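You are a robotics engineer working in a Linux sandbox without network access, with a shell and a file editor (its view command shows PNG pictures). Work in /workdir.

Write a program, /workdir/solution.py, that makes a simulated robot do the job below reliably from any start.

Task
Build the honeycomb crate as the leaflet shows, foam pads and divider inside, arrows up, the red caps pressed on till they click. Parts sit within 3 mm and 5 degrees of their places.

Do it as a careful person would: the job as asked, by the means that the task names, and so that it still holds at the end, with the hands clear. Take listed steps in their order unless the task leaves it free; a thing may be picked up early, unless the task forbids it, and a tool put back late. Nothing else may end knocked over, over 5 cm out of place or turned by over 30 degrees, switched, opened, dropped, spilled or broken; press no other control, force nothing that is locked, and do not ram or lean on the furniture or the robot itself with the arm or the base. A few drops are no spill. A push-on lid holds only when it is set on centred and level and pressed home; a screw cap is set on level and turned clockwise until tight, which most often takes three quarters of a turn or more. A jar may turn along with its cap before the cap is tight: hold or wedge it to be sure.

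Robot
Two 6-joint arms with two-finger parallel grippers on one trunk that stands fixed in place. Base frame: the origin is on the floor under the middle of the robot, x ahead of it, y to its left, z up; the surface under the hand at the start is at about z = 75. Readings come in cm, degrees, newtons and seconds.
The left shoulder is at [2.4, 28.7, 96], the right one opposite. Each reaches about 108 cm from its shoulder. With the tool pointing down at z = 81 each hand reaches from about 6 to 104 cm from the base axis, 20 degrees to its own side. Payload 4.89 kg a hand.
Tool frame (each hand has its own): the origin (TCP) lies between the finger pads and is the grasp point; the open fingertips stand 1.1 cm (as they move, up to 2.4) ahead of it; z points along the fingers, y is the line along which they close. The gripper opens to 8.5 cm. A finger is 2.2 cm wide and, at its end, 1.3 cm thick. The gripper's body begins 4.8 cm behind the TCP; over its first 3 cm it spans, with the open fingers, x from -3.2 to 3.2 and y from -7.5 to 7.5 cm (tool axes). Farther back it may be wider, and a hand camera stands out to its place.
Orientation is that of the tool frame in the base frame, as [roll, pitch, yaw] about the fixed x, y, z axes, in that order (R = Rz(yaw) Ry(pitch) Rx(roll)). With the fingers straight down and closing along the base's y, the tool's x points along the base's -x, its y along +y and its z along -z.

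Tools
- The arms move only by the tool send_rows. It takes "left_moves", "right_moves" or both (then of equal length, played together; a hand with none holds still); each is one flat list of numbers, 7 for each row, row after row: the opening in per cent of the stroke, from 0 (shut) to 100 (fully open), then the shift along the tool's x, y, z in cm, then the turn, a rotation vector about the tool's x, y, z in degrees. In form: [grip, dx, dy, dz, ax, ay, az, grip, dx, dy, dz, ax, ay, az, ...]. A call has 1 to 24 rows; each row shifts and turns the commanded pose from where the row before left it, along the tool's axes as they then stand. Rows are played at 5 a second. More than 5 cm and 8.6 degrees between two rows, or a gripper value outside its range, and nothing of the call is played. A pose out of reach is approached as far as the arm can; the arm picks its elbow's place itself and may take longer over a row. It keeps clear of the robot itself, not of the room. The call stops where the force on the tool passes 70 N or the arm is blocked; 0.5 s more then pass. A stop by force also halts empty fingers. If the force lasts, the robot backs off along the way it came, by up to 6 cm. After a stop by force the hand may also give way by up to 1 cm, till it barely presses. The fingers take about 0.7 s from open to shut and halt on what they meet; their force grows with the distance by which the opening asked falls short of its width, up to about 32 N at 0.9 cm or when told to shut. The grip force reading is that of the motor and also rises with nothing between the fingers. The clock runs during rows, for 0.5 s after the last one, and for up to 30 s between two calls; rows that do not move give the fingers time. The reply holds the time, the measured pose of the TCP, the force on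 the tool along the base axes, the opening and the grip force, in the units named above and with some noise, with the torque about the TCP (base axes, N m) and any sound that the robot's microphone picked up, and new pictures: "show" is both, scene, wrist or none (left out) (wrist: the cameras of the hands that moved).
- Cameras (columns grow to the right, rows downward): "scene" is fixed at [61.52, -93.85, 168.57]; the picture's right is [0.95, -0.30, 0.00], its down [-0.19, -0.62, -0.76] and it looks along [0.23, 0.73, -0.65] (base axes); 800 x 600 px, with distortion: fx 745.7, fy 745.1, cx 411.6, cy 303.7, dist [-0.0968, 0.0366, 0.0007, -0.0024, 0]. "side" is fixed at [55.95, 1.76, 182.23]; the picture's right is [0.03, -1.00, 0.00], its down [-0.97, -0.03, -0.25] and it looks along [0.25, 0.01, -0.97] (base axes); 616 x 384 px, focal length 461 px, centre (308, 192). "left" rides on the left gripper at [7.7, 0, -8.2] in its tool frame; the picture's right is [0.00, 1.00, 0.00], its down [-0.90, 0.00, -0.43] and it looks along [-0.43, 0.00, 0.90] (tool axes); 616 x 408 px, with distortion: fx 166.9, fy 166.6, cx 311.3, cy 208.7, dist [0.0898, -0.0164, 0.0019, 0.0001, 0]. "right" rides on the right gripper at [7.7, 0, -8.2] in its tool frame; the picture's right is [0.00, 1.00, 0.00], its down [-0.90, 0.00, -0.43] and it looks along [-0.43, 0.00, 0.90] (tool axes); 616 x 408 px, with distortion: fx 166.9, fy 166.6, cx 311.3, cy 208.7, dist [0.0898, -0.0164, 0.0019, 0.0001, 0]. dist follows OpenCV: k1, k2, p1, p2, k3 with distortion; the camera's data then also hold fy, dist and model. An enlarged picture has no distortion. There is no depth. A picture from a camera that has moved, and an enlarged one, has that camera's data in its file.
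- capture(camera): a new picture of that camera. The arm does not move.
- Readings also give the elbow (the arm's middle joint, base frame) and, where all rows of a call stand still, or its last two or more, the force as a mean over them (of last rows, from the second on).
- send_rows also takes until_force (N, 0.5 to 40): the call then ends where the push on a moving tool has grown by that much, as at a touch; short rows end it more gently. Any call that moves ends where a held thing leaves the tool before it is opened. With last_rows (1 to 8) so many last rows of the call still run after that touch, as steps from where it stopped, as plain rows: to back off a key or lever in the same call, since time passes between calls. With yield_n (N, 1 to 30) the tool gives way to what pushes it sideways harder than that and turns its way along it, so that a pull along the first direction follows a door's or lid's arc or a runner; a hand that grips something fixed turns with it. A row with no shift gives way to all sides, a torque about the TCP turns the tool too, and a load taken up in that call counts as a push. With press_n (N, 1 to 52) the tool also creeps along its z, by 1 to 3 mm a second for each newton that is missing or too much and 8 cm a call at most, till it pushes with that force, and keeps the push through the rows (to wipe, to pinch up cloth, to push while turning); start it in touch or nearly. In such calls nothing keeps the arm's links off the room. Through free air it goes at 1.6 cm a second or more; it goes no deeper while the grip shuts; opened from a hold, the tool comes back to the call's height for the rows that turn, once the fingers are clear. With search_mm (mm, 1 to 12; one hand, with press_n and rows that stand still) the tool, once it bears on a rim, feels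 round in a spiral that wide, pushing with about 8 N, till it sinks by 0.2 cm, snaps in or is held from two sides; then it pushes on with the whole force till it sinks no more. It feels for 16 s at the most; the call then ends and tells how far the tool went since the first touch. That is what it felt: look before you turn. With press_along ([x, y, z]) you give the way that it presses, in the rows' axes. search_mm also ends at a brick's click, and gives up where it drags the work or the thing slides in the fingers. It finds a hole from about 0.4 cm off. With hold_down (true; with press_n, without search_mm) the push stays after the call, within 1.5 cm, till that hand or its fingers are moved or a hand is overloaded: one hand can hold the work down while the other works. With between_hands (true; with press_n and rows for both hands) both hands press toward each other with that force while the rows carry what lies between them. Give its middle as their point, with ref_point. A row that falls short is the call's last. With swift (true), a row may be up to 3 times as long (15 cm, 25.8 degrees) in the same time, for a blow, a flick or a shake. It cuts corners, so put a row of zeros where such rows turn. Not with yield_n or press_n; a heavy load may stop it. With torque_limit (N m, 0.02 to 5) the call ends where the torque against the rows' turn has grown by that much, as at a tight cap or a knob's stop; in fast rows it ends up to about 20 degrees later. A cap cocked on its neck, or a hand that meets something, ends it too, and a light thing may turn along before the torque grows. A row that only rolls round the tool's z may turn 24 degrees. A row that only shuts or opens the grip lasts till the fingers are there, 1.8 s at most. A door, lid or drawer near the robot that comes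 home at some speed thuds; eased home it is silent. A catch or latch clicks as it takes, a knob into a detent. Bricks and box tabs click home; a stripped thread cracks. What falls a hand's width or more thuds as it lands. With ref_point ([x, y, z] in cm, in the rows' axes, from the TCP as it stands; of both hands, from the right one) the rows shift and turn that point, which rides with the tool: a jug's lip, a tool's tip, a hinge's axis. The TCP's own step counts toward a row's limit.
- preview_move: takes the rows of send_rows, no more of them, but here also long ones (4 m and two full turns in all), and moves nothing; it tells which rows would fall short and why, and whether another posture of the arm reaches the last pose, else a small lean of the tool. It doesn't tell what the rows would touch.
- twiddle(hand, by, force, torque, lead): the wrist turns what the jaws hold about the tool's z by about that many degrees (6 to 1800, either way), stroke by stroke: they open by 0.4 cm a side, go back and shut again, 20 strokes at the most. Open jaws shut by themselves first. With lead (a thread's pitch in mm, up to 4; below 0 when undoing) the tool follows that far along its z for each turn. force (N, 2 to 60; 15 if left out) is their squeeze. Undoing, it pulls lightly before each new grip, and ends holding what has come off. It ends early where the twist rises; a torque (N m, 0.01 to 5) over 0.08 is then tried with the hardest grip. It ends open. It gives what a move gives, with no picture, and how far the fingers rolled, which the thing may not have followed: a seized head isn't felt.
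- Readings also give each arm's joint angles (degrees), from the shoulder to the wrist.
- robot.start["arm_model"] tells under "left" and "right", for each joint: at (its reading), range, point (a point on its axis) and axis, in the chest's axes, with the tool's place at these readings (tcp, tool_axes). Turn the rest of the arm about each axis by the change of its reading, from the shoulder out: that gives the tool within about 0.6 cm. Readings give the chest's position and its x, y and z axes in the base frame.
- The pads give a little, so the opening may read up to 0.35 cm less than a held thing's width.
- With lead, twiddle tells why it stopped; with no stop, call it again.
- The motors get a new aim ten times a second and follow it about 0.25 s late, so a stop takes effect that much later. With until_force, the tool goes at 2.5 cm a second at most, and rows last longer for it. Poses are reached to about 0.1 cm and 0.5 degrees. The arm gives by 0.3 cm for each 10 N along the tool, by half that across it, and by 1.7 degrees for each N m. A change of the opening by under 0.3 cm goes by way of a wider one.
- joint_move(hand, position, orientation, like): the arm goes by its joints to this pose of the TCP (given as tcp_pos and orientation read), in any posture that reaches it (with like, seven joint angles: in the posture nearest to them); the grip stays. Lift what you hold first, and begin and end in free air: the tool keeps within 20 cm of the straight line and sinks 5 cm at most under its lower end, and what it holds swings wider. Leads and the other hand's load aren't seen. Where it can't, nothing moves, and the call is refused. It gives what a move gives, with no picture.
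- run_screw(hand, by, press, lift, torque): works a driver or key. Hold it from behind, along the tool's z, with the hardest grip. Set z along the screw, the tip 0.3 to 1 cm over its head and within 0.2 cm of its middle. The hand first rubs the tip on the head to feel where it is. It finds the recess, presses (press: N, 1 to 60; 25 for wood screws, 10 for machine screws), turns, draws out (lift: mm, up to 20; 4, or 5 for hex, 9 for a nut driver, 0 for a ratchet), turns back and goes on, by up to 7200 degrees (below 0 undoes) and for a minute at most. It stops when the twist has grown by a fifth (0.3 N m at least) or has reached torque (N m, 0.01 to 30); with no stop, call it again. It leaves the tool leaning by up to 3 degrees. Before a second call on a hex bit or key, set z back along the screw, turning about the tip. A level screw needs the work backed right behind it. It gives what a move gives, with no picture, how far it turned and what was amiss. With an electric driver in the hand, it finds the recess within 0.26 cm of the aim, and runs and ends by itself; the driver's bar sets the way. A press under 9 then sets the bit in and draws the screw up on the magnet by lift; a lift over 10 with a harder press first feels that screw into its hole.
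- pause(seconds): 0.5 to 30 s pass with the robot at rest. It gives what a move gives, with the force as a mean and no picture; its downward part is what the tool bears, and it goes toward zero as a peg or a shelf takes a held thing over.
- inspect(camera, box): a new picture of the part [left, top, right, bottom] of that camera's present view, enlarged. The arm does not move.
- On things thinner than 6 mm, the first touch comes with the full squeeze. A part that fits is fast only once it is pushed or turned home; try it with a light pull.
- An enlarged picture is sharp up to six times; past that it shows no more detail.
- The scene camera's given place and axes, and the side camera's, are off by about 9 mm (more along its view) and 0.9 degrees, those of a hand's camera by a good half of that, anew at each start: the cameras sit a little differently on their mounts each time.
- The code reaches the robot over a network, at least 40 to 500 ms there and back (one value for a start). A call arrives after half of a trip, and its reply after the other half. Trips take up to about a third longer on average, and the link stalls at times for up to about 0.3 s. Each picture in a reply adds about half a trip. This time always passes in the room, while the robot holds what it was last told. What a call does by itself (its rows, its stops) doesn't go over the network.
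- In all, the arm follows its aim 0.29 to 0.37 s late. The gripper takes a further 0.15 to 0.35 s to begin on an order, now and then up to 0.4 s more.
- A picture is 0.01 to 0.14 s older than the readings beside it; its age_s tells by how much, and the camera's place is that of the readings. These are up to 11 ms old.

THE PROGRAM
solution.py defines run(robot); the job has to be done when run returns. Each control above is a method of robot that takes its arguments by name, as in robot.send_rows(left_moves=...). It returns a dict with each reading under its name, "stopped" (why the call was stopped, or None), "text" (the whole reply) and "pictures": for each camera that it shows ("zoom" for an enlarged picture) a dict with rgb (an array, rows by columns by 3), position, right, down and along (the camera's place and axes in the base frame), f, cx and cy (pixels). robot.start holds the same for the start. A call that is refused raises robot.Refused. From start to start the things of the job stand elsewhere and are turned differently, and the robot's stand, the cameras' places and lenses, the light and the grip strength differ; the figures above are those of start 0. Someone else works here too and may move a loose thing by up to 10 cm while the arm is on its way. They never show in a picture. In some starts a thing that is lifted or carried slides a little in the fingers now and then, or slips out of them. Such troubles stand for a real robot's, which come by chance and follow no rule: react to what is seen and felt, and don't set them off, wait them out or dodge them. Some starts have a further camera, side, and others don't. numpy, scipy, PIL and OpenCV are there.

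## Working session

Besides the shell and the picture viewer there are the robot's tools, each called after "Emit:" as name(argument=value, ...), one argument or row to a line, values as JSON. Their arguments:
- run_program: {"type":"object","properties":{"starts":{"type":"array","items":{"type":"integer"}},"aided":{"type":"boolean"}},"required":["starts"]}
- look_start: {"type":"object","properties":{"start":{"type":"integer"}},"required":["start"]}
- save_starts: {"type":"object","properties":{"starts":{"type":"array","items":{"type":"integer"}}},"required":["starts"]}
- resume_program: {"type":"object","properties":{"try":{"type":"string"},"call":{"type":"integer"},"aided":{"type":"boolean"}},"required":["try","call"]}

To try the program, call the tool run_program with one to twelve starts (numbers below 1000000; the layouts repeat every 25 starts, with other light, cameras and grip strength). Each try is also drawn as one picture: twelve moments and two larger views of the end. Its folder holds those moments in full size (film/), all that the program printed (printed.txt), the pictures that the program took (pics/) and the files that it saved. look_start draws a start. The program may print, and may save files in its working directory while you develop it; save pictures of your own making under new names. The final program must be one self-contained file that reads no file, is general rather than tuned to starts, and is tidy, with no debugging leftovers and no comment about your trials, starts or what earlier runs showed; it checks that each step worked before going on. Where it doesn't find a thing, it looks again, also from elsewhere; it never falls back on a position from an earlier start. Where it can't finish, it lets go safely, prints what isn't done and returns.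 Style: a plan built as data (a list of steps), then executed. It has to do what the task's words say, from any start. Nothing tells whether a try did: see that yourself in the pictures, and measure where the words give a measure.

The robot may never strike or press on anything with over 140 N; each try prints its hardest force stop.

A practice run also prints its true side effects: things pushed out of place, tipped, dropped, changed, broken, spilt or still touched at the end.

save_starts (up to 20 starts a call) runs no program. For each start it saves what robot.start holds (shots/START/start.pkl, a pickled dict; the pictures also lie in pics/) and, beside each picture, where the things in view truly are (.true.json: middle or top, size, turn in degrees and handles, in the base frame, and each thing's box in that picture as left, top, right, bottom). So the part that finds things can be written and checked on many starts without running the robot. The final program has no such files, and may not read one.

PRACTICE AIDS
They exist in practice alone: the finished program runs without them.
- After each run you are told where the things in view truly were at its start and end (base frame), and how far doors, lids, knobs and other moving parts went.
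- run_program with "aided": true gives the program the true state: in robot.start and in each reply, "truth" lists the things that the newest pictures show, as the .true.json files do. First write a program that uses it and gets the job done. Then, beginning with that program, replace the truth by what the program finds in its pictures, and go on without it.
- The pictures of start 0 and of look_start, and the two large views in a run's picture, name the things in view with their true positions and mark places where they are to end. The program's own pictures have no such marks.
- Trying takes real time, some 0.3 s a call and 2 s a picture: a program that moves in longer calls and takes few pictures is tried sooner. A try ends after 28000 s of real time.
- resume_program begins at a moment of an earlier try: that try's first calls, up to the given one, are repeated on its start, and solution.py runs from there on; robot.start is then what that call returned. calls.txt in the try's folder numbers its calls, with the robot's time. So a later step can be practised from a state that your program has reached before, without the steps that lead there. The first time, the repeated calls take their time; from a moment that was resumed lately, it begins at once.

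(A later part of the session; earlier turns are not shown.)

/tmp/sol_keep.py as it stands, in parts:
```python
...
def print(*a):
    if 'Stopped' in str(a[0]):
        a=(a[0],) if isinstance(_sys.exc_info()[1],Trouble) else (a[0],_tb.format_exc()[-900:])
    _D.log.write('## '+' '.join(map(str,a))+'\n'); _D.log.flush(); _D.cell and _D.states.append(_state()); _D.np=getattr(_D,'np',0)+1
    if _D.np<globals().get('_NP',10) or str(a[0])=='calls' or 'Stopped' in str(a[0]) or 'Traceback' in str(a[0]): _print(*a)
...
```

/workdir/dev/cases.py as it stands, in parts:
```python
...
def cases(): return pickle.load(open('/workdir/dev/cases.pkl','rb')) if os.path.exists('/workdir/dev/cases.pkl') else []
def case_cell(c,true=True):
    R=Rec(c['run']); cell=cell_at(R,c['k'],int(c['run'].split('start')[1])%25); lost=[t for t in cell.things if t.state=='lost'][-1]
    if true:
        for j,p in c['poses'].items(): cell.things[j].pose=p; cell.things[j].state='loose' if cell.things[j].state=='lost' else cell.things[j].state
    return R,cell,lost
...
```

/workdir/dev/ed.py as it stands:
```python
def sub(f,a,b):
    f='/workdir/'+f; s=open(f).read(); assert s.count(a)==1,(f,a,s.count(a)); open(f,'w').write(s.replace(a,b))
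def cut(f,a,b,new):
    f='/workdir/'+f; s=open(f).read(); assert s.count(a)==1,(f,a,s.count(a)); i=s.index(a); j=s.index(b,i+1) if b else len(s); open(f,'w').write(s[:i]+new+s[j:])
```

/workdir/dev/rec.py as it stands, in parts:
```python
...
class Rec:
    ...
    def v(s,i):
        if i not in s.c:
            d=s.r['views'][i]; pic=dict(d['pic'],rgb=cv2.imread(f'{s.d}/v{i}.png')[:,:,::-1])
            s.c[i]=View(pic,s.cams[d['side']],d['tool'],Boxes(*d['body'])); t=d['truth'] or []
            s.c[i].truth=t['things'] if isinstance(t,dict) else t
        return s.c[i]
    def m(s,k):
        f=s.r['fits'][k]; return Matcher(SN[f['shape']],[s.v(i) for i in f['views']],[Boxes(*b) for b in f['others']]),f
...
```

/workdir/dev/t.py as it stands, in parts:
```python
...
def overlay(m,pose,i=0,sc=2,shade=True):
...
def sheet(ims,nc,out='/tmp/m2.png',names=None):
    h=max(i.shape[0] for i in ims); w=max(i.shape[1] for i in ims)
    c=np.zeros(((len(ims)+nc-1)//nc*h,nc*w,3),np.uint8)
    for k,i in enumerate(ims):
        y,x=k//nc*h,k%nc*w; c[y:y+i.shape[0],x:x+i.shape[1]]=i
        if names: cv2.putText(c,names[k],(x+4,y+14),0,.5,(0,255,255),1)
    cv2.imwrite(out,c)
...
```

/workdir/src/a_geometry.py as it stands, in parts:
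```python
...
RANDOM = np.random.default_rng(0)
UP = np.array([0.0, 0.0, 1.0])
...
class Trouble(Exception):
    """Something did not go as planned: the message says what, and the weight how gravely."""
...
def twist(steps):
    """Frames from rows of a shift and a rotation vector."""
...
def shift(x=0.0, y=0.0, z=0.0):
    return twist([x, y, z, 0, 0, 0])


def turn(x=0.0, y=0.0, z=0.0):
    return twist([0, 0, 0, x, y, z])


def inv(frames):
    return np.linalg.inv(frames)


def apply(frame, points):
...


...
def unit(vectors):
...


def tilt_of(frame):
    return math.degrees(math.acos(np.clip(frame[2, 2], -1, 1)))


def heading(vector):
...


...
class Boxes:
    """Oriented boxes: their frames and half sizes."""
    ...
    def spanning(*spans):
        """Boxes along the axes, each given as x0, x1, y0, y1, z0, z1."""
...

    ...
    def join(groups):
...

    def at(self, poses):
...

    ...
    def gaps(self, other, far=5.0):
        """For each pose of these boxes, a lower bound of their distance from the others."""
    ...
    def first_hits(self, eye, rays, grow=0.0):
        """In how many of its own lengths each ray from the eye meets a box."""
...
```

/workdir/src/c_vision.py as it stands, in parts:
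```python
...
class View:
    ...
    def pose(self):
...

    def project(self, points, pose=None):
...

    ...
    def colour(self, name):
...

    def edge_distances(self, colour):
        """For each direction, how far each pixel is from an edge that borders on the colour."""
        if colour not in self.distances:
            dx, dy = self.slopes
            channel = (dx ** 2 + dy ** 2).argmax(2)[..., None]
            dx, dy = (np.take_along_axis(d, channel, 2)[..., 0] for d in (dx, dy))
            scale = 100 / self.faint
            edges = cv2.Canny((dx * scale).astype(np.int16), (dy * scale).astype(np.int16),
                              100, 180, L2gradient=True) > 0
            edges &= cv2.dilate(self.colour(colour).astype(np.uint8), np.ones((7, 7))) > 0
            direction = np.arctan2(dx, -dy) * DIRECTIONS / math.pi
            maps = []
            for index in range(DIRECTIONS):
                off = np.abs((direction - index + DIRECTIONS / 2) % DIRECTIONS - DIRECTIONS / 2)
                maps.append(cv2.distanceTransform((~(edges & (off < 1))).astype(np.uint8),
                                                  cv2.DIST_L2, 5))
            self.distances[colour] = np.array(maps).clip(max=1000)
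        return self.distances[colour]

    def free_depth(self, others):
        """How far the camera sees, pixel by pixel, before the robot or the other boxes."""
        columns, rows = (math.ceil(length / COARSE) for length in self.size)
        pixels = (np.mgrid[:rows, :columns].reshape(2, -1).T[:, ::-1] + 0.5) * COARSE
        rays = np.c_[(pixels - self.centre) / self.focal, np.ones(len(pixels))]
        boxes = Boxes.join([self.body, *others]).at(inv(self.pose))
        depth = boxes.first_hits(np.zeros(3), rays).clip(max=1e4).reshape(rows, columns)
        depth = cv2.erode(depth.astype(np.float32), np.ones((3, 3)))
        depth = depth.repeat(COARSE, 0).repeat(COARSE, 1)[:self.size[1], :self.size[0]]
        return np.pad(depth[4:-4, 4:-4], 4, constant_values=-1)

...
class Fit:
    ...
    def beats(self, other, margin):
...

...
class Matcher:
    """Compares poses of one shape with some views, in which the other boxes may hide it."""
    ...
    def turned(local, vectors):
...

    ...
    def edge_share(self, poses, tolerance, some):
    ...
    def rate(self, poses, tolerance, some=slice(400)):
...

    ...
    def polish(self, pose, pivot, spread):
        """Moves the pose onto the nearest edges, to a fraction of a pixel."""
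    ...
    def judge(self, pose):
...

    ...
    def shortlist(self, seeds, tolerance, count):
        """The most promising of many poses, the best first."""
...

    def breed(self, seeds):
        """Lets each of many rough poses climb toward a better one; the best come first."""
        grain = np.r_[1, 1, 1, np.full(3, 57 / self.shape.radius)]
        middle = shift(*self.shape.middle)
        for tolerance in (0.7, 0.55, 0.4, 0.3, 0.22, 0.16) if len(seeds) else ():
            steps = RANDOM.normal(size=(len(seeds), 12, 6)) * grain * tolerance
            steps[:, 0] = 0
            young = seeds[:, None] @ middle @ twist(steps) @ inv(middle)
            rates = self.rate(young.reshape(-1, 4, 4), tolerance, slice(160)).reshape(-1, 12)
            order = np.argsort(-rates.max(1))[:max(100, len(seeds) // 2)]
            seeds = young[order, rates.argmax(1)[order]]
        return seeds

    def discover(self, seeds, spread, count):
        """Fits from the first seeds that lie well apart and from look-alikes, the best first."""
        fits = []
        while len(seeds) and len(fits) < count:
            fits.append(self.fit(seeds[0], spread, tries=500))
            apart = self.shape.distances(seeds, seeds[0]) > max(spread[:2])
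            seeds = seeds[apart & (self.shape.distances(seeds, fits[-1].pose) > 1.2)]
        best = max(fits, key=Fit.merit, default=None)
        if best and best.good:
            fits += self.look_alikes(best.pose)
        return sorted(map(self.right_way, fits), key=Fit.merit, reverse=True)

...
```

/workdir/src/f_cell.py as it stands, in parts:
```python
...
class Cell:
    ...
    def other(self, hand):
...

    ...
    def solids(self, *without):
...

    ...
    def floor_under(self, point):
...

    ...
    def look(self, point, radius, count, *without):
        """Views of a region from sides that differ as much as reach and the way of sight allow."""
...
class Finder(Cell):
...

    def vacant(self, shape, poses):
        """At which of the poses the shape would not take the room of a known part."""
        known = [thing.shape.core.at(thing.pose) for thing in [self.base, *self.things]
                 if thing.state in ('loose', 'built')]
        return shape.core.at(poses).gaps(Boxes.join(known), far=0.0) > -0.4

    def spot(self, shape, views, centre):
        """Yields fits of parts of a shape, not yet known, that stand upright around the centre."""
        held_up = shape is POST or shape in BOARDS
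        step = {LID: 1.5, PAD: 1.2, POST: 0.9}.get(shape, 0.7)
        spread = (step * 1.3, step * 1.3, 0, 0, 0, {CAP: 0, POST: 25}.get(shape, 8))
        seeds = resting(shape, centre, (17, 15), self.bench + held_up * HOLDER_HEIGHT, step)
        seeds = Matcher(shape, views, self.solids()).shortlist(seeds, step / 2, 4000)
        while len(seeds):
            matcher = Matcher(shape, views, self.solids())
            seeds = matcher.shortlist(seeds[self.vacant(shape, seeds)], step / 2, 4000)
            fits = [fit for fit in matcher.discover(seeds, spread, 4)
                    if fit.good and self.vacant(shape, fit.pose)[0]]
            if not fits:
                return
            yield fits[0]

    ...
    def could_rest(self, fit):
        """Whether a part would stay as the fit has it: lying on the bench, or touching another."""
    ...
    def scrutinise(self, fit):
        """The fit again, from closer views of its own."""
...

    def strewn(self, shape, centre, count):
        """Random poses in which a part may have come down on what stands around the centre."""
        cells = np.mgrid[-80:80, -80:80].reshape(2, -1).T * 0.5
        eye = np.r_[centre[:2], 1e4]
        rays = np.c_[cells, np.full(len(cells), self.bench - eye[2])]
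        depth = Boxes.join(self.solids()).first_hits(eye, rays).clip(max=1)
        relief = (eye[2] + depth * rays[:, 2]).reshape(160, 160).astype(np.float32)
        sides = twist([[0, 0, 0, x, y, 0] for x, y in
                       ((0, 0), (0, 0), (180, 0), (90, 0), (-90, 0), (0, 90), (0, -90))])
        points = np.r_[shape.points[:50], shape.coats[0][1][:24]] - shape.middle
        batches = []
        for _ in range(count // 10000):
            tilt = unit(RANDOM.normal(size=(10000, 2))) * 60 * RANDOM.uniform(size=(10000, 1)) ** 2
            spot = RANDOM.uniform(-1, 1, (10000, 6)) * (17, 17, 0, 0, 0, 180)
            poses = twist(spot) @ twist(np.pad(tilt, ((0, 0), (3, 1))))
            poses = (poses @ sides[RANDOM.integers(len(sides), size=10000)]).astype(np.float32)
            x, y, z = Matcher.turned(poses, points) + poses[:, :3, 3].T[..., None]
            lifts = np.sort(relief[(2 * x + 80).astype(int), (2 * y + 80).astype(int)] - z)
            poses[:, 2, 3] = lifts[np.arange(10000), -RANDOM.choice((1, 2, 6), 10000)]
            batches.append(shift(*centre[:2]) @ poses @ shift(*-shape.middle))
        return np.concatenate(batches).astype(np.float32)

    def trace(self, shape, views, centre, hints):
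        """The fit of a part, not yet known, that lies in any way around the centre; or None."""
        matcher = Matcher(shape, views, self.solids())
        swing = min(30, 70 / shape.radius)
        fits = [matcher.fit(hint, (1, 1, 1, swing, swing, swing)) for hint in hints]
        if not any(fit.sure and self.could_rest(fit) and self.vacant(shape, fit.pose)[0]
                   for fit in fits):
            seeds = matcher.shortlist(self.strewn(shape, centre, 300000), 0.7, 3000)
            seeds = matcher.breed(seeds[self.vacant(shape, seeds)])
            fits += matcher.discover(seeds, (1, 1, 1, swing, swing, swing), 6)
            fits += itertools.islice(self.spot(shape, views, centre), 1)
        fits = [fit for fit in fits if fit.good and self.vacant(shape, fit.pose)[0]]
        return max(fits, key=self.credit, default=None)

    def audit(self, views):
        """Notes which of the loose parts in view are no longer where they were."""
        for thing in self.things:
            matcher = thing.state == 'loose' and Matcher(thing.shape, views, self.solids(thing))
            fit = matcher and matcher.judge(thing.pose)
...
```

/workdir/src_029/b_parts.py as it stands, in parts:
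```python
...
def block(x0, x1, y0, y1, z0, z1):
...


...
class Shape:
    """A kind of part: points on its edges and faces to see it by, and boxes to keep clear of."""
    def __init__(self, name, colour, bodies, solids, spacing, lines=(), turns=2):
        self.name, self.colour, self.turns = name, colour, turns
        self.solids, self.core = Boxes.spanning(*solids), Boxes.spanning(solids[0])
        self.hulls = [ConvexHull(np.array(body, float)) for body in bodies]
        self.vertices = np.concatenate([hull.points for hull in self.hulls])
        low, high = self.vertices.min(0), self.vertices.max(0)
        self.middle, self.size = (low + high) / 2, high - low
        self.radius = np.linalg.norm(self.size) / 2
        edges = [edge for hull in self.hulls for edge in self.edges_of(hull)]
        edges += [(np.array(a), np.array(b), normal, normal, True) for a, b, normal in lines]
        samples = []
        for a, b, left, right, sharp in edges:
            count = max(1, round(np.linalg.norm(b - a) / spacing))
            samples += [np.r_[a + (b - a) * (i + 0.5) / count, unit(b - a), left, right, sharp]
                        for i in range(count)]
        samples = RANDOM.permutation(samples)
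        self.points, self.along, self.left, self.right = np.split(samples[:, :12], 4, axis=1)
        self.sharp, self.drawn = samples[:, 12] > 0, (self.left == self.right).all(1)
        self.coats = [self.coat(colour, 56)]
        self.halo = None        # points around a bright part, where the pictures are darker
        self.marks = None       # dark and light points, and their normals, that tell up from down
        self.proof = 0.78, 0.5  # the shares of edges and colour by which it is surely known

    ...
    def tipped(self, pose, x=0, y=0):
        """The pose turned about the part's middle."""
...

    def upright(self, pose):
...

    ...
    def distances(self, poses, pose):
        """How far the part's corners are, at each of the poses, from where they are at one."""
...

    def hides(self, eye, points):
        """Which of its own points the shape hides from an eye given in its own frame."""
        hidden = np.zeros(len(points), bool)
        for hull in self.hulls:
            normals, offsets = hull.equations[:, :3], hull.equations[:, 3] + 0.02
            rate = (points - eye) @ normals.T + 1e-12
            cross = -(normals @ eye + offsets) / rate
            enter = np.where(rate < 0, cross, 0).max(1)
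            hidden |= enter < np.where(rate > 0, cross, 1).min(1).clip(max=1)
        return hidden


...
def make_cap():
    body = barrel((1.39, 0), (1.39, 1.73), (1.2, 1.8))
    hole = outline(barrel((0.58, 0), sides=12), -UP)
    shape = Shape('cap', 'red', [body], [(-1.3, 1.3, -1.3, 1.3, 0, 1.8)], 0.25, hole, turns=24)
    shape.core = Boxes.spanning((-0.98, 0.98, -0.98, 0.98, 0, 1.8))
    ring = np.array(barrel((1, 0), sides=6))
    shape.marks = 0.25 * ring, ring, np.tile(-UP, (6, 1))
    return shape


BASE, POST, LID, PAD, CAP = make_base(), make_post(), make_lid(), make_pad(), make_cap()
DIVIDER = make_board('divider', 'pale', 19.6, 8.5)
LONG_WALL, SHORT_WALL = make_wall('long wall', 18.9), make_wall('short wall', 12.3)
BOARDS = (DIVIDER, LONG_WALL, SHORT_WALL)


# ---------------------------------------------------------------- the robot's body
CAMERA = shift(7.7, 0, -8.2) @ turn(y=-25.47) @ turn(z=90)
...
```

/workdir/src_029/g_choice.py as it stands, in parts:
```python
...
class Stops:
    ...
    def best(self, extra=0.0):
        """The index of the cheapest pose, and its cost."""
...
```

```bash
cd /workdir; python3 - <<'E'
exec(open('dev/ed.py').read())
cut('src/f_cell.py','    def strewn(self','XXXX' and None,'''    def strewn(self, shape, centre, bearing, count):
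        """Random poses in which a part may have come down, many of them near its last bearing."""
        cells = np.mgrid[-80:80, -80:80].reshape(2, -1).T * 0.5
        eye = np.r_[centre[:2], 1e4]
        rays = np.c_[cells, np.full(len(cells), self.bench - eye[2])]
        depth = Boxes.join(self.solids()).first_hits(eye, rays).clip(max=1)
        relief = (eye[2] + depth * rays[:, 2]).reshape(160, 160).astype(np.float32)
        sides = twist([[0, 0, 0, x, y, 0] for x, y in
                       ((0, 0), (0, 0), (180, 0), (90, 0), (-90, 0), (0, 90), (0, -90))])
        points = np.r_[shape.points[:50], shape.coats[0][1][:24]] - shape.middle
        size, batches = 10000, []
        for batch in range(count // size):
            near = batch % 3 == 0
            tilt = unit(RANDOM.normal(size=(size, 2))) * 60 * RANDOM.uniform(size=(size, 1)) ** 2
            reach = (9, 9, 0, 0, 0, 30) if near else (17, 17, 0, 0, 0, 180)
            poses = twist(RANDOM.uniform(-1, 1, (size, 6)) * reach) @ turn(z=bearing)
            poses = poses @ twist(np.pad(tilt, ((0, 0), (3, 1))))
            poses = (poses @ sides[RANDOM.integers(1 if near else len(sides), size=size)])
            x, y, z = Matcher.turned(poses, points) + poses[:, :3, 3].T[..., None]
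            lifts = np.sort(relief[(2 * x + 80).astype(int), (2 * y + 80).astype(int)] - z)
            poses[:, 2, 3] = lifts[np.arange(size), -RANDOM.choice((1, 2, 6, 20), size)]
            batches.append(shift(*centre[:2]) @ poses @ shift(*-shape.middle))
        return np.concatenate(batches).astype(np.float32)

    def trace(self, thing, views, centre):
        """The fit of a lost part that lies in any way around the centre; or None."""
        shape = thing.shape
        matcher = Matcher(shape, views, self.solids())
        spread = (1, 1, 1, *[min(30, 70 / shape.radius)] * 3)
        hints = [thing.pose, thing.home] + ([] if thing.place is None else [self.base.pose @ thing.place])
        fits = [matcher.fit(hint, spread) for hint in hints]
        if not any(fit.sure and self.could_rest(fit) and self.vacant(shape, fit.pose)[0]
                   for fit in fits):
            seeds = self.strewn(shape, centre, heading(thing.pose[:, 0]), 300000)
            seeds = matcher.shortlist(seeds, 0.7, 5000)
            seeds = matcher.breed(seeds, lambda poses: self.vacant(shape, poses, 0.7))
            fits += matcher.discover(seeds, spread, 6)
            fits += itertools.islice(self.spot(shape, views, centre), 1)
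        fits = [fit for fit in fits if fit.good and self.vacant(shape, fit.pose)[0]]
        return max(fits, key=self.credit, default=None)

    def audit(self, views):
        """Refits the posts and boards in view, which lean over if something falls against them."""
        for thing in self.things:
            if thing.state == 'loose' and thing.shape in STANDING and tilt_of(thing.pose) < 20:
                matcher = Matcher(thing.shape, views, self.solids(thing))
                old = matcher.judge(thing.pose)
                if old.count > 100 and not old.sure:
                    spread = (0.3, 0.3, 0.3, 20, 20, 10) if thing.shape is POST else (2, 0.3, 0.2, 16, 1, 2)
                    fit = matcher.fit(thing.pose, spread, thing.pose, 3000)
                    if fit.edges > 0.5 and fit.beats(old, 0.1):
                        thing.pose = fit.pose

    def relocate(self, thing):
        """Looks for a part that has been moved or dropped, first where it was last."""
        shape, last = thing.shape, thing.middle
        last[2] = self.floor_under(last + 40 * UP) + 2
        stations = sorted(self.stations(), key=lambda point: np.linalg.norm(point - last))
        for point in [last, *stations[:5]]:
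            views = self.look(point, 16, 4)
            self.audit(views)
            fit = self.trace(thing, views, point)
            fit = fit and fit.likely and self.scrutinise(fit)
            if fit and fit.sure and self.vacant(shape, fit.pose)[0]:
                thing.pose = shape.upright(fit.pose) if shape in (PAD, DIVIDER) else fit.pose
                thing.state = 'loose'
                return
        raise Trouble(f'the {shape.name} is not to be found', 4)
''')
sub('src/f_cell.py','''    def vacant(self, shape, poses):''','''    def vacant(self, shape, poses, overlap=0.4):''')
sub('src/f_cell.py','far=0.0) > -0.4','far=0.0) > -overlap')
sub('src/f_cell.py','''        held_up = shape is POST or shape in BOARDS
''','''        held_up = shape in STANDING
''')
sub('src/b_parts.py','BOARDS = (DIVIDER, LONG_WALL, SHORT_WALL)\n','BOARDS = (DIVIDER, LONG_WALL, SHORT_WALL)\nSTANDING = (POST, *BOARDS)  # these wait upright, in a holder and a rack\n')
cut('src/c_vision.py','    def breed(self','    def discover','''    def breed(self, seeds, possible):
        """Lets each of many rough poses climb toward a better one; the best possible come first."""
        grain = np.r_[1, 1, 1, np.full(3, 57 / self.shape.radius)]
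        middle = shift(*self.shape.middle)
        for tolerance in (0.7, 0.55, 0.4, 0.3, 0.22, 0.16):
            seeds = seeds[possible(seeds)][:3000] if len(seeds) else seeds
            if not len(seeds):
                break
            steps = RANDOM.normal(size=(len(seeds), 12, 6)) * grain * tolerance
            steps[:, 0] = 0
            young = seeds[:, None] @ middle @ twist(steps) @ inv(middle)
            rates = self.rate(young.reshape(-1, 4, 4), tolerance, slice(160)).reshape(-1, 12)
            order = np.argsort(-rates.max(1))[:max(100, len(seeds) // 2)]
            seeds = young[order, rates.argmax(1)[order]]
        return seeds

''')
E
cat > dev/tr.py <<'E'
# offline: audit + trace on the drop cases
exec(open('/workdir/dev/cases.py').read())
for i,c in enumerate(cases()):
    if sys.argv[1:] and str(i) not in sys.argv[1:]: continue
    R,cell,t=case_cell(c,False); j=cell.things.index(t); views=[R.v(k) for k in c['views']]
    if j not in c['poses']: continue
    last=t.middle; last[2]=cell.floor_under(last+40*UP)+2; t0=time.time()
    old=[u.pose for u in cell.things]; cell.audit(views)
    ch=[f"{u.shape.name}:{tilt_of(u.pose):.0f}"+('' if k in c['poses'] else '!') for k,(u,p) in enumerate(zip(cell.things,old)) if u.pose is not p]
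    f=cell.trace(t,views,last); T=c['poses'][j]; m=Matcher(t.shape,views,cell.solids()); tj=m.judge(T)
    d=f and min(t.shape.distances(f.pose[None],p)[0] for p in (T,t.shape.tipped(T,180)))
    print(i,c['name'],'moved',[k for k in c['poses'] if k!=j],ch,'| true e %.2f c %.2f n %d'%(tj.edges,tj.colour,tj.count),'| got',f and '%.2f %.2f n %d d=%.1f %s'%(f.edges,f.colour,f.count,d,'likely'*int(f.likely)),round(time.time()-t0),flush=True)
E
(python3 dev/tr.py 0 1 2 3 4 5 6 7 8 9 > /tmp/o1 2>&1 &  python3 dev/tr.py 10 11 12 13 14 15 16 17 18 19 20 > /tmp/o2 2>&1; wait); cat /tmp/o1 /tmp/o2
```

```text
0 pad moved [] [] | true e 0.98 c 0.98 n 358 | got 0.98 0.98 n 363 d=0.0 likely 2
1 cap moved [] ['long wall:1!'] | true e 0.96 c 0.86 n 201 | got 0.96 0.86 n 200 d=0.2 likely 2
2 post moved [] [] | true e 0.78 c 0.96 n 860 | got 0.81 0.96 n 872 d=4.1 likely 6
3 post moved [9] ['post:18'] | true e 0.85 c 0.95 n 480 | got 0.70 0.76 n 433 d=15.8 likely 7
4 divider moved [] [] | true e 0.89 c 0.62 n 512 | got 0.85 0.71 n 520 d=0.5 likely 1
5 long wall moved [] [] | true e 0.97 c 0.94 n 843 | got 0.71 0.86 n 410 d=32.5 likely 6
6 long wall moved [15] ['short wall:4'] | true e 0.95 c 0.94 n 639 | got 0.83 0.88 n 352 d=10.6 likely 7
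7 post moved [] ['post:0!', 'divider:1!'] | true e 0.85 c 0.95 n 906 | got 0.85 0.95 n 906 d=0.0 likely 8
8 divider moved [15] ['short wall:11'] | true e 0.94 c 0.82 n 390 | got 0.81 0.85 n 378 d=1.6 likely 7
9 long wall moved [15] ['short wall:9'] | true e 0.92 c 0.94 n 576 | got 0.93 0.94 n 573 d=0.1 likely 1
10 lid moved [15] [] | true e 0.99 c 0.95 n 1256 | got 0.99 0.98 n 1256 d=0.0 likely 1
11 divider moved [15] ['short wall:11'] | true e 0.93 c 0.88 n 404 | got 0.92 0.89 n 403 d=0.0 likely 7
12 long wall moved [] [] | true e 0.99 c 0.96 n 528 | got 0.99 0.95 n 532 d=0.1 likely 1
13 long wall moved [] [] | true e 0.97 c 0.98 n 701 | got 0.97 0.98 n 699 d=0.1 likely 1
14 short wall moved [] [] | true e 0.95 c 0.89 n 747 | got 0.95 0.91 n 747 d=0.0 likely 6
15 lid moved [15] [] | true e 0.98 c 0.95 n 1128 | got 0.98 0.98 n 1128 d=0.0 likely 1
16 divider moved [12] [] | true e 0.97 c 0.66 n 547 | got 0.67 0.87 n 502 d=20.6  7
17 short wall moved [] [] | true e 0.95 c 0.93 n 681 | got 0.95 0.98 n 681 d=0.0 likely 7
18 long wall moved [] [] | true e 0.97 c 0.93 n 565 | got 0.97 0.98 n 566 d=0.1 likely 1
19 long wall moved [] [] | true e 0.98 c 0.95 n 614 | got 0.97 0.97 n 617 d=0.2 likely 6
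20 short wall moved [] [] | true e 0.97 c 0.97 n 406 | got 0.96 0.96 n 423 d=0.1 likely 7
```

```bash
cd /workdir; python3 -c "import cv2;print(cv2.__version__, cv2.createLineSegmentDetector())"; python3 - <<'E'
exec(open('dev/ed.py').read())
cut('src/f_cell.py','    def strewn(self','    def audit(self','''    def strewn(self, shape, centre, count):
        """Random poses in which a part may have come down on what stands around the centre."""
        cells = np.mgrid[-80:80, -80:80].reshape(2, -1).T * 0.5
        eye = np.r_[centre[:2], 1e4]
        rays = np.c_[cells, np.full(len(cells), self.bench - eye[2])]
        depth = Boxes.join(self.solids()).first_hits(eye, rays).clip(max=1)
        relief = (eye[2] + depth * rays[:, 2]).reshape(160, 160).astype(np.float32)
        sides = twist([[0, 0, 0, x, y, 0] for x, y in
                       ((0, 0), (0, 0), (180, 0), (90, 0), (-90, 0), (0, 90), (0, -90))])
        points = np.r_[shape.points[:50], shape.coats[0][1][:24]] - shape.middle
        size, batches = 10000, []
        for _ in range(count // size):
            tilt = unit(RANDOM.normal(size=(size, 2))) * 60 * RANDOM.uniform(size=(size, 1)) ** 2
            spot = RANDOM.uniform(-1, 1, (size, 6)) * (17, 17, 0, 0, 0, 180)
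            poses = twist(spot) @ twist(np.pad(tilt, ((0, 0), (3, 1))))
            poses = (poses @ RANDOM.choice(sides, size)).astype(np.float32)
            x, y, z = Matcher.turned(poses, points) + poses[:, :3, 3].T[..., None]
            lifts = np.sort(relief[(2 * x + 80).astype(int), (2 * y + 80).astype(int)] - z)
            poses[:, 2, 3] = lifts[np.arange(size), -RANDOM.choice((1, 2, 6), size)]
            batches.append(shift(*centre[:2]) @ poses @ shift(*-shape.middle))
        return np.concatenate(batches).astype(np.float32)

    def stray_edges(self, shape, views, centre):
        """Frames along straight edges that the views agree on and that no known thing has."""
        ends = np.concatenate([one.cross(two, shape.colour)
                               for one, two in itertools.permutations(views, 2)])
        spans = ends[:, 1] - ends[:, 0]
        lengths = np.linalg.norm(spans, axis=1)
        usable = (3 < lengths) & (lengths < 2 * shape.radius) & (ends[..., 2] > self.bench).all(1)
        usable &= (np.abs(ends - centre) < 22).all((1, 2))
        frames = framed(ends[usable].mean(1), unit(spans[usable]))
        probes = Boxes.spanning((0,) * 6).at(frames)
        frames = frames[probes.gaps(Boxes.join(self.solids()), far=1.0) > 0.3]
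        stick = (-1.8, 1.8, -0.01, 0.01, -0.01, 0.01)
        matcher = Matcher(Shape('edge', shape.colour, [block(*stick)], [stick], 0.3), views,
                          self.solids())
        return frames[np.argsort(-matcher.edge_share(frames, 0.05, ...))[:100]]

    def trace(self, thing, views, centre):
        """The fit of a lost part that lies in any way around the centre; or None."""
        shape = thing.shape
        matcher = Matcher(shape, views, self.solids())
        spread = (1, 1, 1, *[min(30, 70 / shape.radius)] * 3)
        hints = [thing.pose, thing.home] + ([] if thing.place is None else [self.base.pose @ thing.place])
        fits = [matcher.fit(hint, spread) for hint in hints]
        if not any(fit.sure and self.could_rest(fit) and self.vacant(shape, fit.pose)[0]
                   for fit in fits):
            for seeds in (self.strewn(shape, centre, 300000),
                          shape.laid_along(self.stray_edges(shape, views, centre), 3000)):
                seeds = matcher.shortlist(seeds, 0.5, 5000)
                seeds = matcher.breed(seeds, lambda poses: self.vacant(shape, poses, 0.7))
                fits += matcher.discover(seeds, spread, 6)
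            fits += itertools.islice(self.spot(shape, views, centre), 1)
        fits = [fit for fit in fits if fit.good and self.vacant(shape, fit.pose)[0]]
        return max(fits, key=self.credit, default=None)

''')
sub('src/a_geometry.py','def tilt_of(frame):','''def framed(points, directions):
    """Frames at the points, with their x along the directions."""
    aside = unit(np.cross(directions, (0.31, 0.47, 0.83)))
    frames = np.tile(np.eye(4), (len(points), 1, 1))
    frames[:, :3] = np.stack([directions, aside, np.cross(directions, aside), points], 2)
    return frames


def tilt_of(frame):''')
sub('src/b_parts.py','    def hides(self, eye','''    def laid_along(self, frames, count):
        """For each frame, so many random poses with one of the part's edges along its x."""
        edges = inv(framed(self.points, self.along)[~self.drawn]).astype(np.float32)
        rolls = twist(np.outer(np.arange(0, 360, 2), (0, 0, 0, 1, 0, 0)))
        rolls = np.r_[rolls, rolls @ turn(z=180)].astype(np.float32)
        frames = frames.astype(np.float32).repeat(count, 0)
        return frames @ RANDOM.choice(rolls, len(frames)) @ RANDOM.choice(edges, len(frames))

    def hides(self, eye''')
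sub('src/c_vision.py','    def free_depth(self, others):','''    def segments(self, colour):
        """Rays to both ends of the longest straight edges that border on the colour."""
        found = [cv2.createLineSegmentDetector().detect(np.uint8(255 * channel.clip(0, 1)))[0]
                 for channel in cv2.split(self.rgb)[::2]]
        ends = np.concatenate([np.zeros((0, 1, 4))] + [lines for lines in found if lines is not None])
        ends = ends.reshape(-1, 2, 2)
        column, row = ends.mean(1).astype(int).clip(0, np.subtract(self.size, 1)).T
        ends = ends[self.bordering(colour)[row, column]]
        ends = ends[np.argsort(-np.linalg.norm(ends[:, 0] - ends[:, 1], axis=1))[:150]]
        return np.dstack([(ends - self.centre) / self.focal, np.ones((len(ends), 2))]) @ self.pose[:3, :3].T

    def cross(self, other, colour):
        """The ends in space of this view's straight edges, were they any of the other view's."""
        rays, (first, second) = self.segments(colour), other.segments(colour).swapaxes(0, 1)
        normals, baseline = unit(np.cross(first, second)), (other.pose - self.pose)[:3, 3]
        depths = (normals @ baseline)[:, None, None] / (np.einsum('nk,mek->nme', normals, rays) + 1e-9)
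        ends = depths[..., None] * rays
        middles = ends.mean(2) - baseline
        within = (np.cross(first[:, None], middles) * np.cross(middles, second[:, None])).sum(2) > 0
        return ends[within & (depths > 0).all(2)] + self.pose[:3, 3]

    def free_depth(self, others):''')
sub('src/c_vision.py','''            edges &= cv2.dilate(self.colour(colour).astype(np.uint8), np.ones((7, 7))) > 0
''','''            edges &= self.bordering(colour)
''')
sub('src/c_vision.py','''    def edge_distances(self, colour):''','''    def bordering(self, colour):
        return cv2.dilate(self.colour(colour).astype(np.uint8), np.ones((7, 7))) > 0

    def edge_distances(self, colour):''')
E
(python3 dev/tr.py 2 3 5 6 7 > /tmp/o1 2>&1 &  python3 dev/tr.py 8 11 14 16 17 19 20 > /tmp/o2 2>&1; wait); cat /tmp/o1 /tmp/o2
```

```text
4.12.0 < cv2.LineSegmentDetector 0x7f50e6b58c10>
2 post moved [] [] | true e 0.78 c 0.96 n 860 | got 0.85 0.97 n 858 d=0.1 likely 10
3 post moved [9] ['post:18'] | true e 0.85 c 0.95 n 480 | got 0.72 0.69 n 753 d=16.9 likely 11
5 long wall moved [] [] | true e 0.97 c 0.94 n 843 | got 0.97 0.95 n 844 d=0.0 likely 10
6 long wall moved [15] ['short wall:4'] | true e 0.95 c 0.94 n 639 | got 0.83 0.89 n 391 d=16.0 likely 12
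7 post moved [] ['post:0!', 'divider:0!'] | true e 0.85 c 0.95 n 906 | got 0.84 0.95 n 906 d=0.0 likely 11
8 divider moved [15] ['short wall:10'] | true e 0.94 c 0.82 n 389 | got 0.91 0.89 n 397 d=0.4 likely 12
11 divider moved [15] ['short wall:11'] | true e 0.93 c 0.88 n 404 | got 0.93 0.89 n 404 d=0.0 likely 11
14 short wall moved [] [] | true e 0.95 c 0.89 n 747 | got 0.95 0.91 n 747 d=0.0 likely 10
16 divider moved [12] [] | true e 0.97 c 0.66 n 547 | got 0.72 0.91 n 391 d=13.9 likely 11
17 short wall moved [] [] | true e 0.95 c 0.93 n 681 | got 0.95 0.98 n 690 d=0.0 likely 11
19 long wall moved [] [] | true e 0.98 c 0.95 n 614 | got 0.98 0.95 n 614 d=0.0 likely 11
20 short wall moved [] [] | true e 0.97 c 0.97 n 406 | got 0.97 0.96 n 423 d=0.1 likely 11
```

```bash
cd /workdir; cat > /tmp/k5.py <<'E'
exec(open('/workdir/dev/cases.py').read())
ims=[]
for i in (3,6,16):
    c=cases()[i]; R,cell,t=case_cell(c,False); j=cell.things.index(t); views=[R.v(k) for k in c['views']]
    last=t.middle; last[2]=cell.floor_under(last+40*UP)+2; cell.audit(views); T=c['poses'][j]; s=t.shape
    g=[(round(float(s.core.at(T).gaps(u.shape.core.at(u.pose))[0]),2),u.shape.name) for u in [cell.base,*cell.things] if u is not t]
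    print(i,last.round(0),sorted(g)[:3])
    L=cell.stray_edges(s,views,last); d=Boxes.spanning((0,)*6).at(L).gaps(s.solids.at(T)); print('  lines on part',(np.abs(d)<.3).sum(),'ranks',np.nonzero(np.abs(d)<.3)[0][:10])
    S=s.laid_along(L,3000); m=Matcher(s,views,cell.solids())
    D=lambda S: min(s.distances(S,p).min() for p in (T,s.tipped(T,180)))
    print('  best seed',D(S)); S=m.shortlist(S,.5,5000); print('  short',D(S)); S=m.breed(S,lambda p:cell.vacant(s,p,.7)); print('  bred',D(S),m.rate(S[:3],.16),m.rate(T[None],.16))
    for k in c['poses']:
        if k!=j:
            u=cell.things[k]; mm=Matcher(u.shape,views,cell.solids(u)); print('  nb',mm.judge(u.pose).edges,mm.judge(u.home).edges,mm.judge(c['poses'][k]).edges,mm.judge(u.pose).count)
    ims+=[overlay(m,T,k,1) for k in (0,1)]
sheet([cv2.resize(i,(560,371)) for i in ims],2)
E
python3 /tmp/k5.py
```

```text
3 [79. -7. 82.] [(1.14, 'long wall'), (2.08, 'post'), (2.33, 'base')]
  lines on part 34 ranks [ 3  5  7  8 12 21 25 27 28 30]
  best seed 0.28627142589652793
  short 0.28627142589652793
  bred 0.3072795137392797 [0.987 0.93  0.963] [0.931]
  nb 0.8702101359703337 0.3945868945868946 0.8739184177997528 809
6 [ 75. -22.  79.] [(-0.68, 'short wall'), (1.78, 'short wall'), (5.0, 'base')]
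  lines on part 36 ranks [ 0  1  2  5  6 10 11 13 16 17]
  best seed 0.6045542882874475
  short 0.6045542882874475
  bred 10.153958088943973 [1.24  1.235 1.228] [1.331]
  nb 0.6561797752808989 0.3015075376884422 0.6613636363636364 445
16 [75. -2. 82.] [(-2.1, 'long wall'), (-0.02, 'base'), (0.36, 'pad')]
  lines on part 81 ranks [0 1 2 3 4 5 6 7 8 9]
  best seed 0.15714813862444527
  short 0.15714813862444527
  bred 3.869173515652491 [1.01  0.991 0.994] [1.147]
  nb 0.13432835820895522 0.13432835820895522 0.49223946784922396 402
```

View /tmp/m2.png

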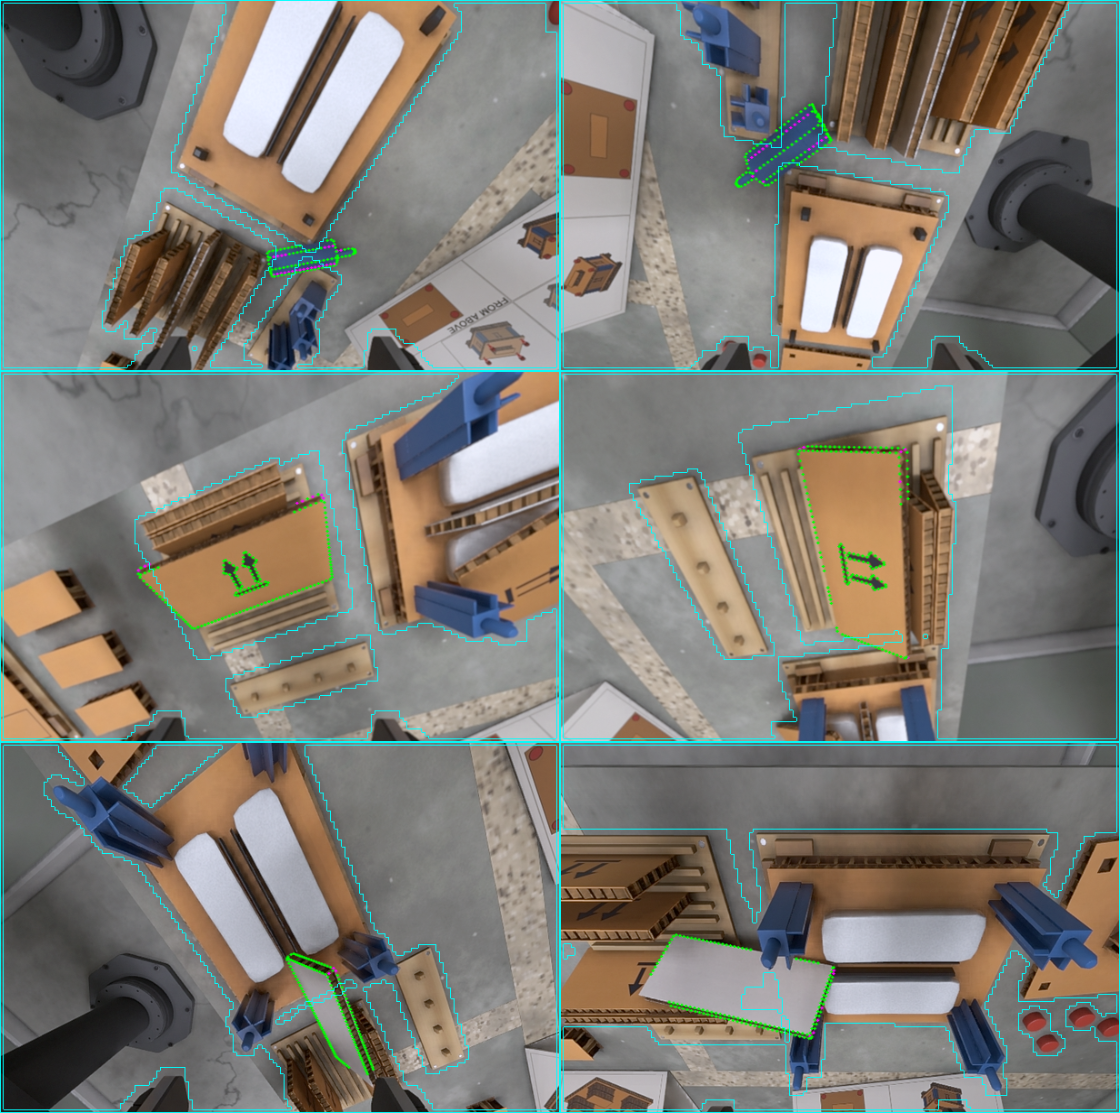

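```bash
cd /workdir; python3 - <<'E'
exec(open('dev/ed.py').read())
sub('src/f_cell.py','''        """At which of the poses the shape would not take the room of a known part."""
        known = [thing.shape.core.at(thing.pose) for thing in [self.base, *self.things]
                 if thing.state in ('loose', 'built')]
''','''        """At which of the poses the shape leaves room for the known parts, lean as these may."""
        known = [(thing.shape.core if thing.state == 'built' else thing.shape.foot).at(thing.pose)
                 for thing in [self.base, *self.things] if thing.state in ('loose', 'built')]
''')
sub('src/b_parts.py','''        self.solids, self.core = Boxes.spanning(*solids), Boxes.spanning(solids[0])
''','''        self.solids, self.core = Boxes.spanning(*solids), Boxes.spanning(solids[0])
        self.foot = Boxes.spanning((*solids[0][:5], min(solids[0][5], 3)))
''')
sub('src/b_parts.py','shape.core = Boxes.spanning((-0.98','shape.core = shape.foot = Boxes.spanning((-0.98')
sub('src/f_cell.py','''            self.audit(views)
            fit = self.trace''','''            fit = self.trace''')
sub('src/f_cell.py','''                thing.state = 'loose'
                return
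''','''                thing.state = 'loose'
                return self.audit(views)
''')
sub('src/f_cell.py','fits += matcher.discover(seeds, spread, 6)','fits += matcher.discover(seeds, spread, 8)')
s=open('dev/tr.py').read()
s=s.replace("old=[u.pose for u in cell.things]; cell.audit(views)\n","f=cell.trace(t,views,last); m=Matcher(t.shape,views,cell.solids())\n    if f: t.pose,t.state=f.pose,'loose'\n    old=[u.pose for u in cell.things]; cell.audit(views)\n").replace("    f=cell.trace(t,views,last); T=c['poses'][j]; m=Matcher(t.shape,views,cell.solids());","    T=c['poses'][j];")
open('dev/tr.py','w').write(s)
E
(python3 dev/tr.py 1 2 3 5 6 7 9 10 15 > /tmp/o1 2>&1 &  python3 dev/tr.py 8 11 14 16 17 19 20 > /tmp/o2 2>&1; wait); cat /tmp/o1 /tmp/o2
```

```text
1 cap moved [] [] | true e 0.96 c 0.86 n 201 | got 0.96 0.85 n 200 d=0.0 likely 2
2 post moved [] [] | true e 0.78 c 0.96 n 860 | got 0.85 0.97 n 858 d=0.1 likely 11
3 post moved [9] ['post:18'] | true e 0.85 c 0.95 n 482 | got 0.66 0.90 n 551 d=18.8 likely 13
5 long wall moved [] [] | true e 0.97 c 0.94 n 843 | got 0.97 0.95 n 844 d=0.0 likely 10
6 long wall moved [15] ['short wall:11'] | true e 0.95 c 0.94 n 650 | got 0.96 0.96 n 641 d=0.0 likely 12
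7 post moved [] ['post:0!', 'divider:0!'] | true e 0.85 c 0.95 n 906 | got 0.85 0.94 n 926 d=0.1 likely 12
9 long wall moved [15] ['short wall:10'] | true e 0.92 c 0.94 n 576 | got 0.93 0.94 n 573 d=0.1 likely 1
10 lid moved [15] [] | true e 0.99 c 0.95 n 1256 | got 0.99 0.98 n 1256 d=0.0 likely 1
15 lid moved [15] [] | true e 0.98 c 0.95 n 1128 | got 0.98 0.98 n 1128 d=0.0 likely 1
8 divider moved [15] ['short wall:10'] | true e 0.88 c 0.82 n 298 | got 0.80 0.76 n 430 d=9.2 likely 12
11 divider moved [15] ['short wall:13'] | true e 0.87 c 0.89 n 301 | got 0.90 0.79 n 396 d=12.2 likely 12
14 short wall moved [] [] | true e 0.95 c 0.89 n 747 | got 0.95 0.91 n 747 d=0.0 likely 10
16 divider moved [12] ['long wall:14'] | true e 0.97 c 0.66 n 547 | got 0.97 0.72 n 543 d=0.0 likely 12
17 short wall moved [] [] | true e 0.95 c 0.93 n 681 | got 0.95 0.98 n 690 d=0.0 likely 11
19 long wall moved [] [] | true e 0.98 c 0.95 n 614 | got 0.98 0.97 n 617 d=0.1 likely 11
20 short wall moved [] [] | true e 0.97 c 0.97 n 406 | got 0.96 0.96 n 423 d=0.1 likely 12
```

```bash
cd /workdir; python3 - <<'E'
exec(open('dev/ed.py').read())
sub('src/f_cell.py','''            fit = self.trace(thing, views, point)''','''            self.audit(views)
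            fit = self.trace(thing, views, point)''')
sub('src/f_cell.py','fit.edges > 0.5 and fit.beats(old, 0.1)','fit.edges > 0.45 and fit.beats(old, 0.12)')
sub('src/f_cell.py','fits += matcher.discover(seeds, spread, 8)','fits += matcher.discover(seeds, spread, 5)')
sub('src/c_vision.py','''            seeds = young[order, rates.argmax(1)[order]]
        return seeds
''','''            seeds = young[order, rates.argmax(1)[order]]
        fits = [self.polish(seed, seed @ middle, grain / 3) for seed in seeds]
        return np.array([fit.pose for fit in sorted(fits, key=Fit.merit, reverse=True)])
''')
s=open('dev/tr.py').read()
s=s.replace("f=cell.trace(t,views,last); m=","old=[u.pose for u in cell.things]; cell.audit(views); f=cell.trace(t,views,last); m=").replace("    old=[u.pose for u in cell.things]; cell.audit(views)\n","    cell.audit(views)\n").replace("if u.pose is not p]","if u.pose is not p and u is not t]")
open('dev/tr.py','w').write(s)
E
(python3 dev/tr.py 2 3 5 6 7 > /tmp/o1 2>&1 &  python3 dev/tr.py 3 8 11 14 16 17 19 20 > /tmp/o2 2>&1; wait); cat /tmp/o1 /tmp/o2
```

```text
2 post moved [] [] | true e 0.78 c 0.96 n 860 | got 0.84 0.97 n 855 d=0.2 likely 22
3 post moved [9] ['post:18'] | true e 0.85 c 0.95 n 480 | got 0.84 0.96 n 483 d=0.1 likely 22
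5 long wall moved [] [] | true e 0.97 c 0.94 n 843 | got 0.97 0.95 n 844 d=0.0 likely 18
6 long wall moved [15] ['short wall:4'] | true e 0.95 c 0.94 n 639 | got 0.96 0.96 n 638 d=0.0 likely 21
7 post moved [] ['post:0!', 'divider:0!'] | true e 0.85 c 0.95 n 906 | got 0.85 0.95 n 906 d=0.0 likely 24
3 post moved [9] ['post:18'] | true e 0.85 c 0.95 n 480 | got 0.85 0.95 n 480 d=0.0 likely 22
8 divider moved [15] ['short wall:10'] | true e 0.94 c 0.82 n 389 | got 0.93 0.82 n 389 d=0.0 likely 20
11 divider moved [15] ['short wall:13'] | true e 0.93 c 0.88 n 404 | got 0.93 0.89 n 404 d=0.0 likely 20
14 short wall moved [] [] | true e 0.95 c 0.89 n 747 | got 0.95 0.91 n 747 d=0.0 likely 18
16 divider moved [12] ['long wall:15'] | true e 0.97 c 0.68 n 587 | got 0.97 0.76 n 588 d=0.0 likely 20
17 short wall moved [] [] | true e 0.95 c 0.93 n 681 | got 0.95 0.98 n 681 d=0.0 likely 19
19 long wall moved [] [] | true e 0.98 c 0.95 n 614 | got 0.98 0.95 n 614 d=0.0 likely 19
20 short wall moved [] [] | true e 0.97 c 0.97 n 406 | got 0.97 0.96 n 423 d=0.1 likely 20
```

```bash
cd /workdir; cat > /tmp/k6.py <<'E'
exec(open('/workdir/dev/rec.py').read())
ims=[];names=[]
for run in ['028_start%d'%k for k in (49,50,51,52,53,54,55,56,57,58,60)]+['027_start43']:
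    R=Rec(run); best=None
    P=np.c_[np.full(40,R.base[0,3]-12.7),np.linspace(-35,-12,40),np.full(40,R.base[2,3]-5.3)]
    for i in range(min(45,len(R.r['views']))):
        d=R.r['views'][i]; cam=d['tool']@CAMERA; l=apply(inv(cam),P); px=l[:,:2]/l[:,2:]*d['pic']['f']+(d['pic']['cx'],d['pic']['cy'])
        ok=((l[:,2]>1)&(px>5).all(1)&(px<(600,400)).all(1)).sum()*(cam[0,3]<64)*d['pic']['f']/l[:,2].mean()
        if best is None or ok>best[0]: best=ok,i
    v=R.v(best[1]); im=(v.rgb.clip(0,1)**.8*255).astype(np.uint8)[:,:,::-1].copy()
    for q in v.project(P)[::3]: cv2.circle(im,tuple(int(x) for x in q),2,(0,255,0),-1)
    c=v.project(P)[20].astype(int).clip(130,np.array(v.size)-130); ims.append(im[c[1]-130:c[1]+130,c[0]-130:c[0]+130]); names.append(run[9:])
sheet(ims,4,names=names)
E
python3 /tmp/k6.py
```

```text
(no output)
```

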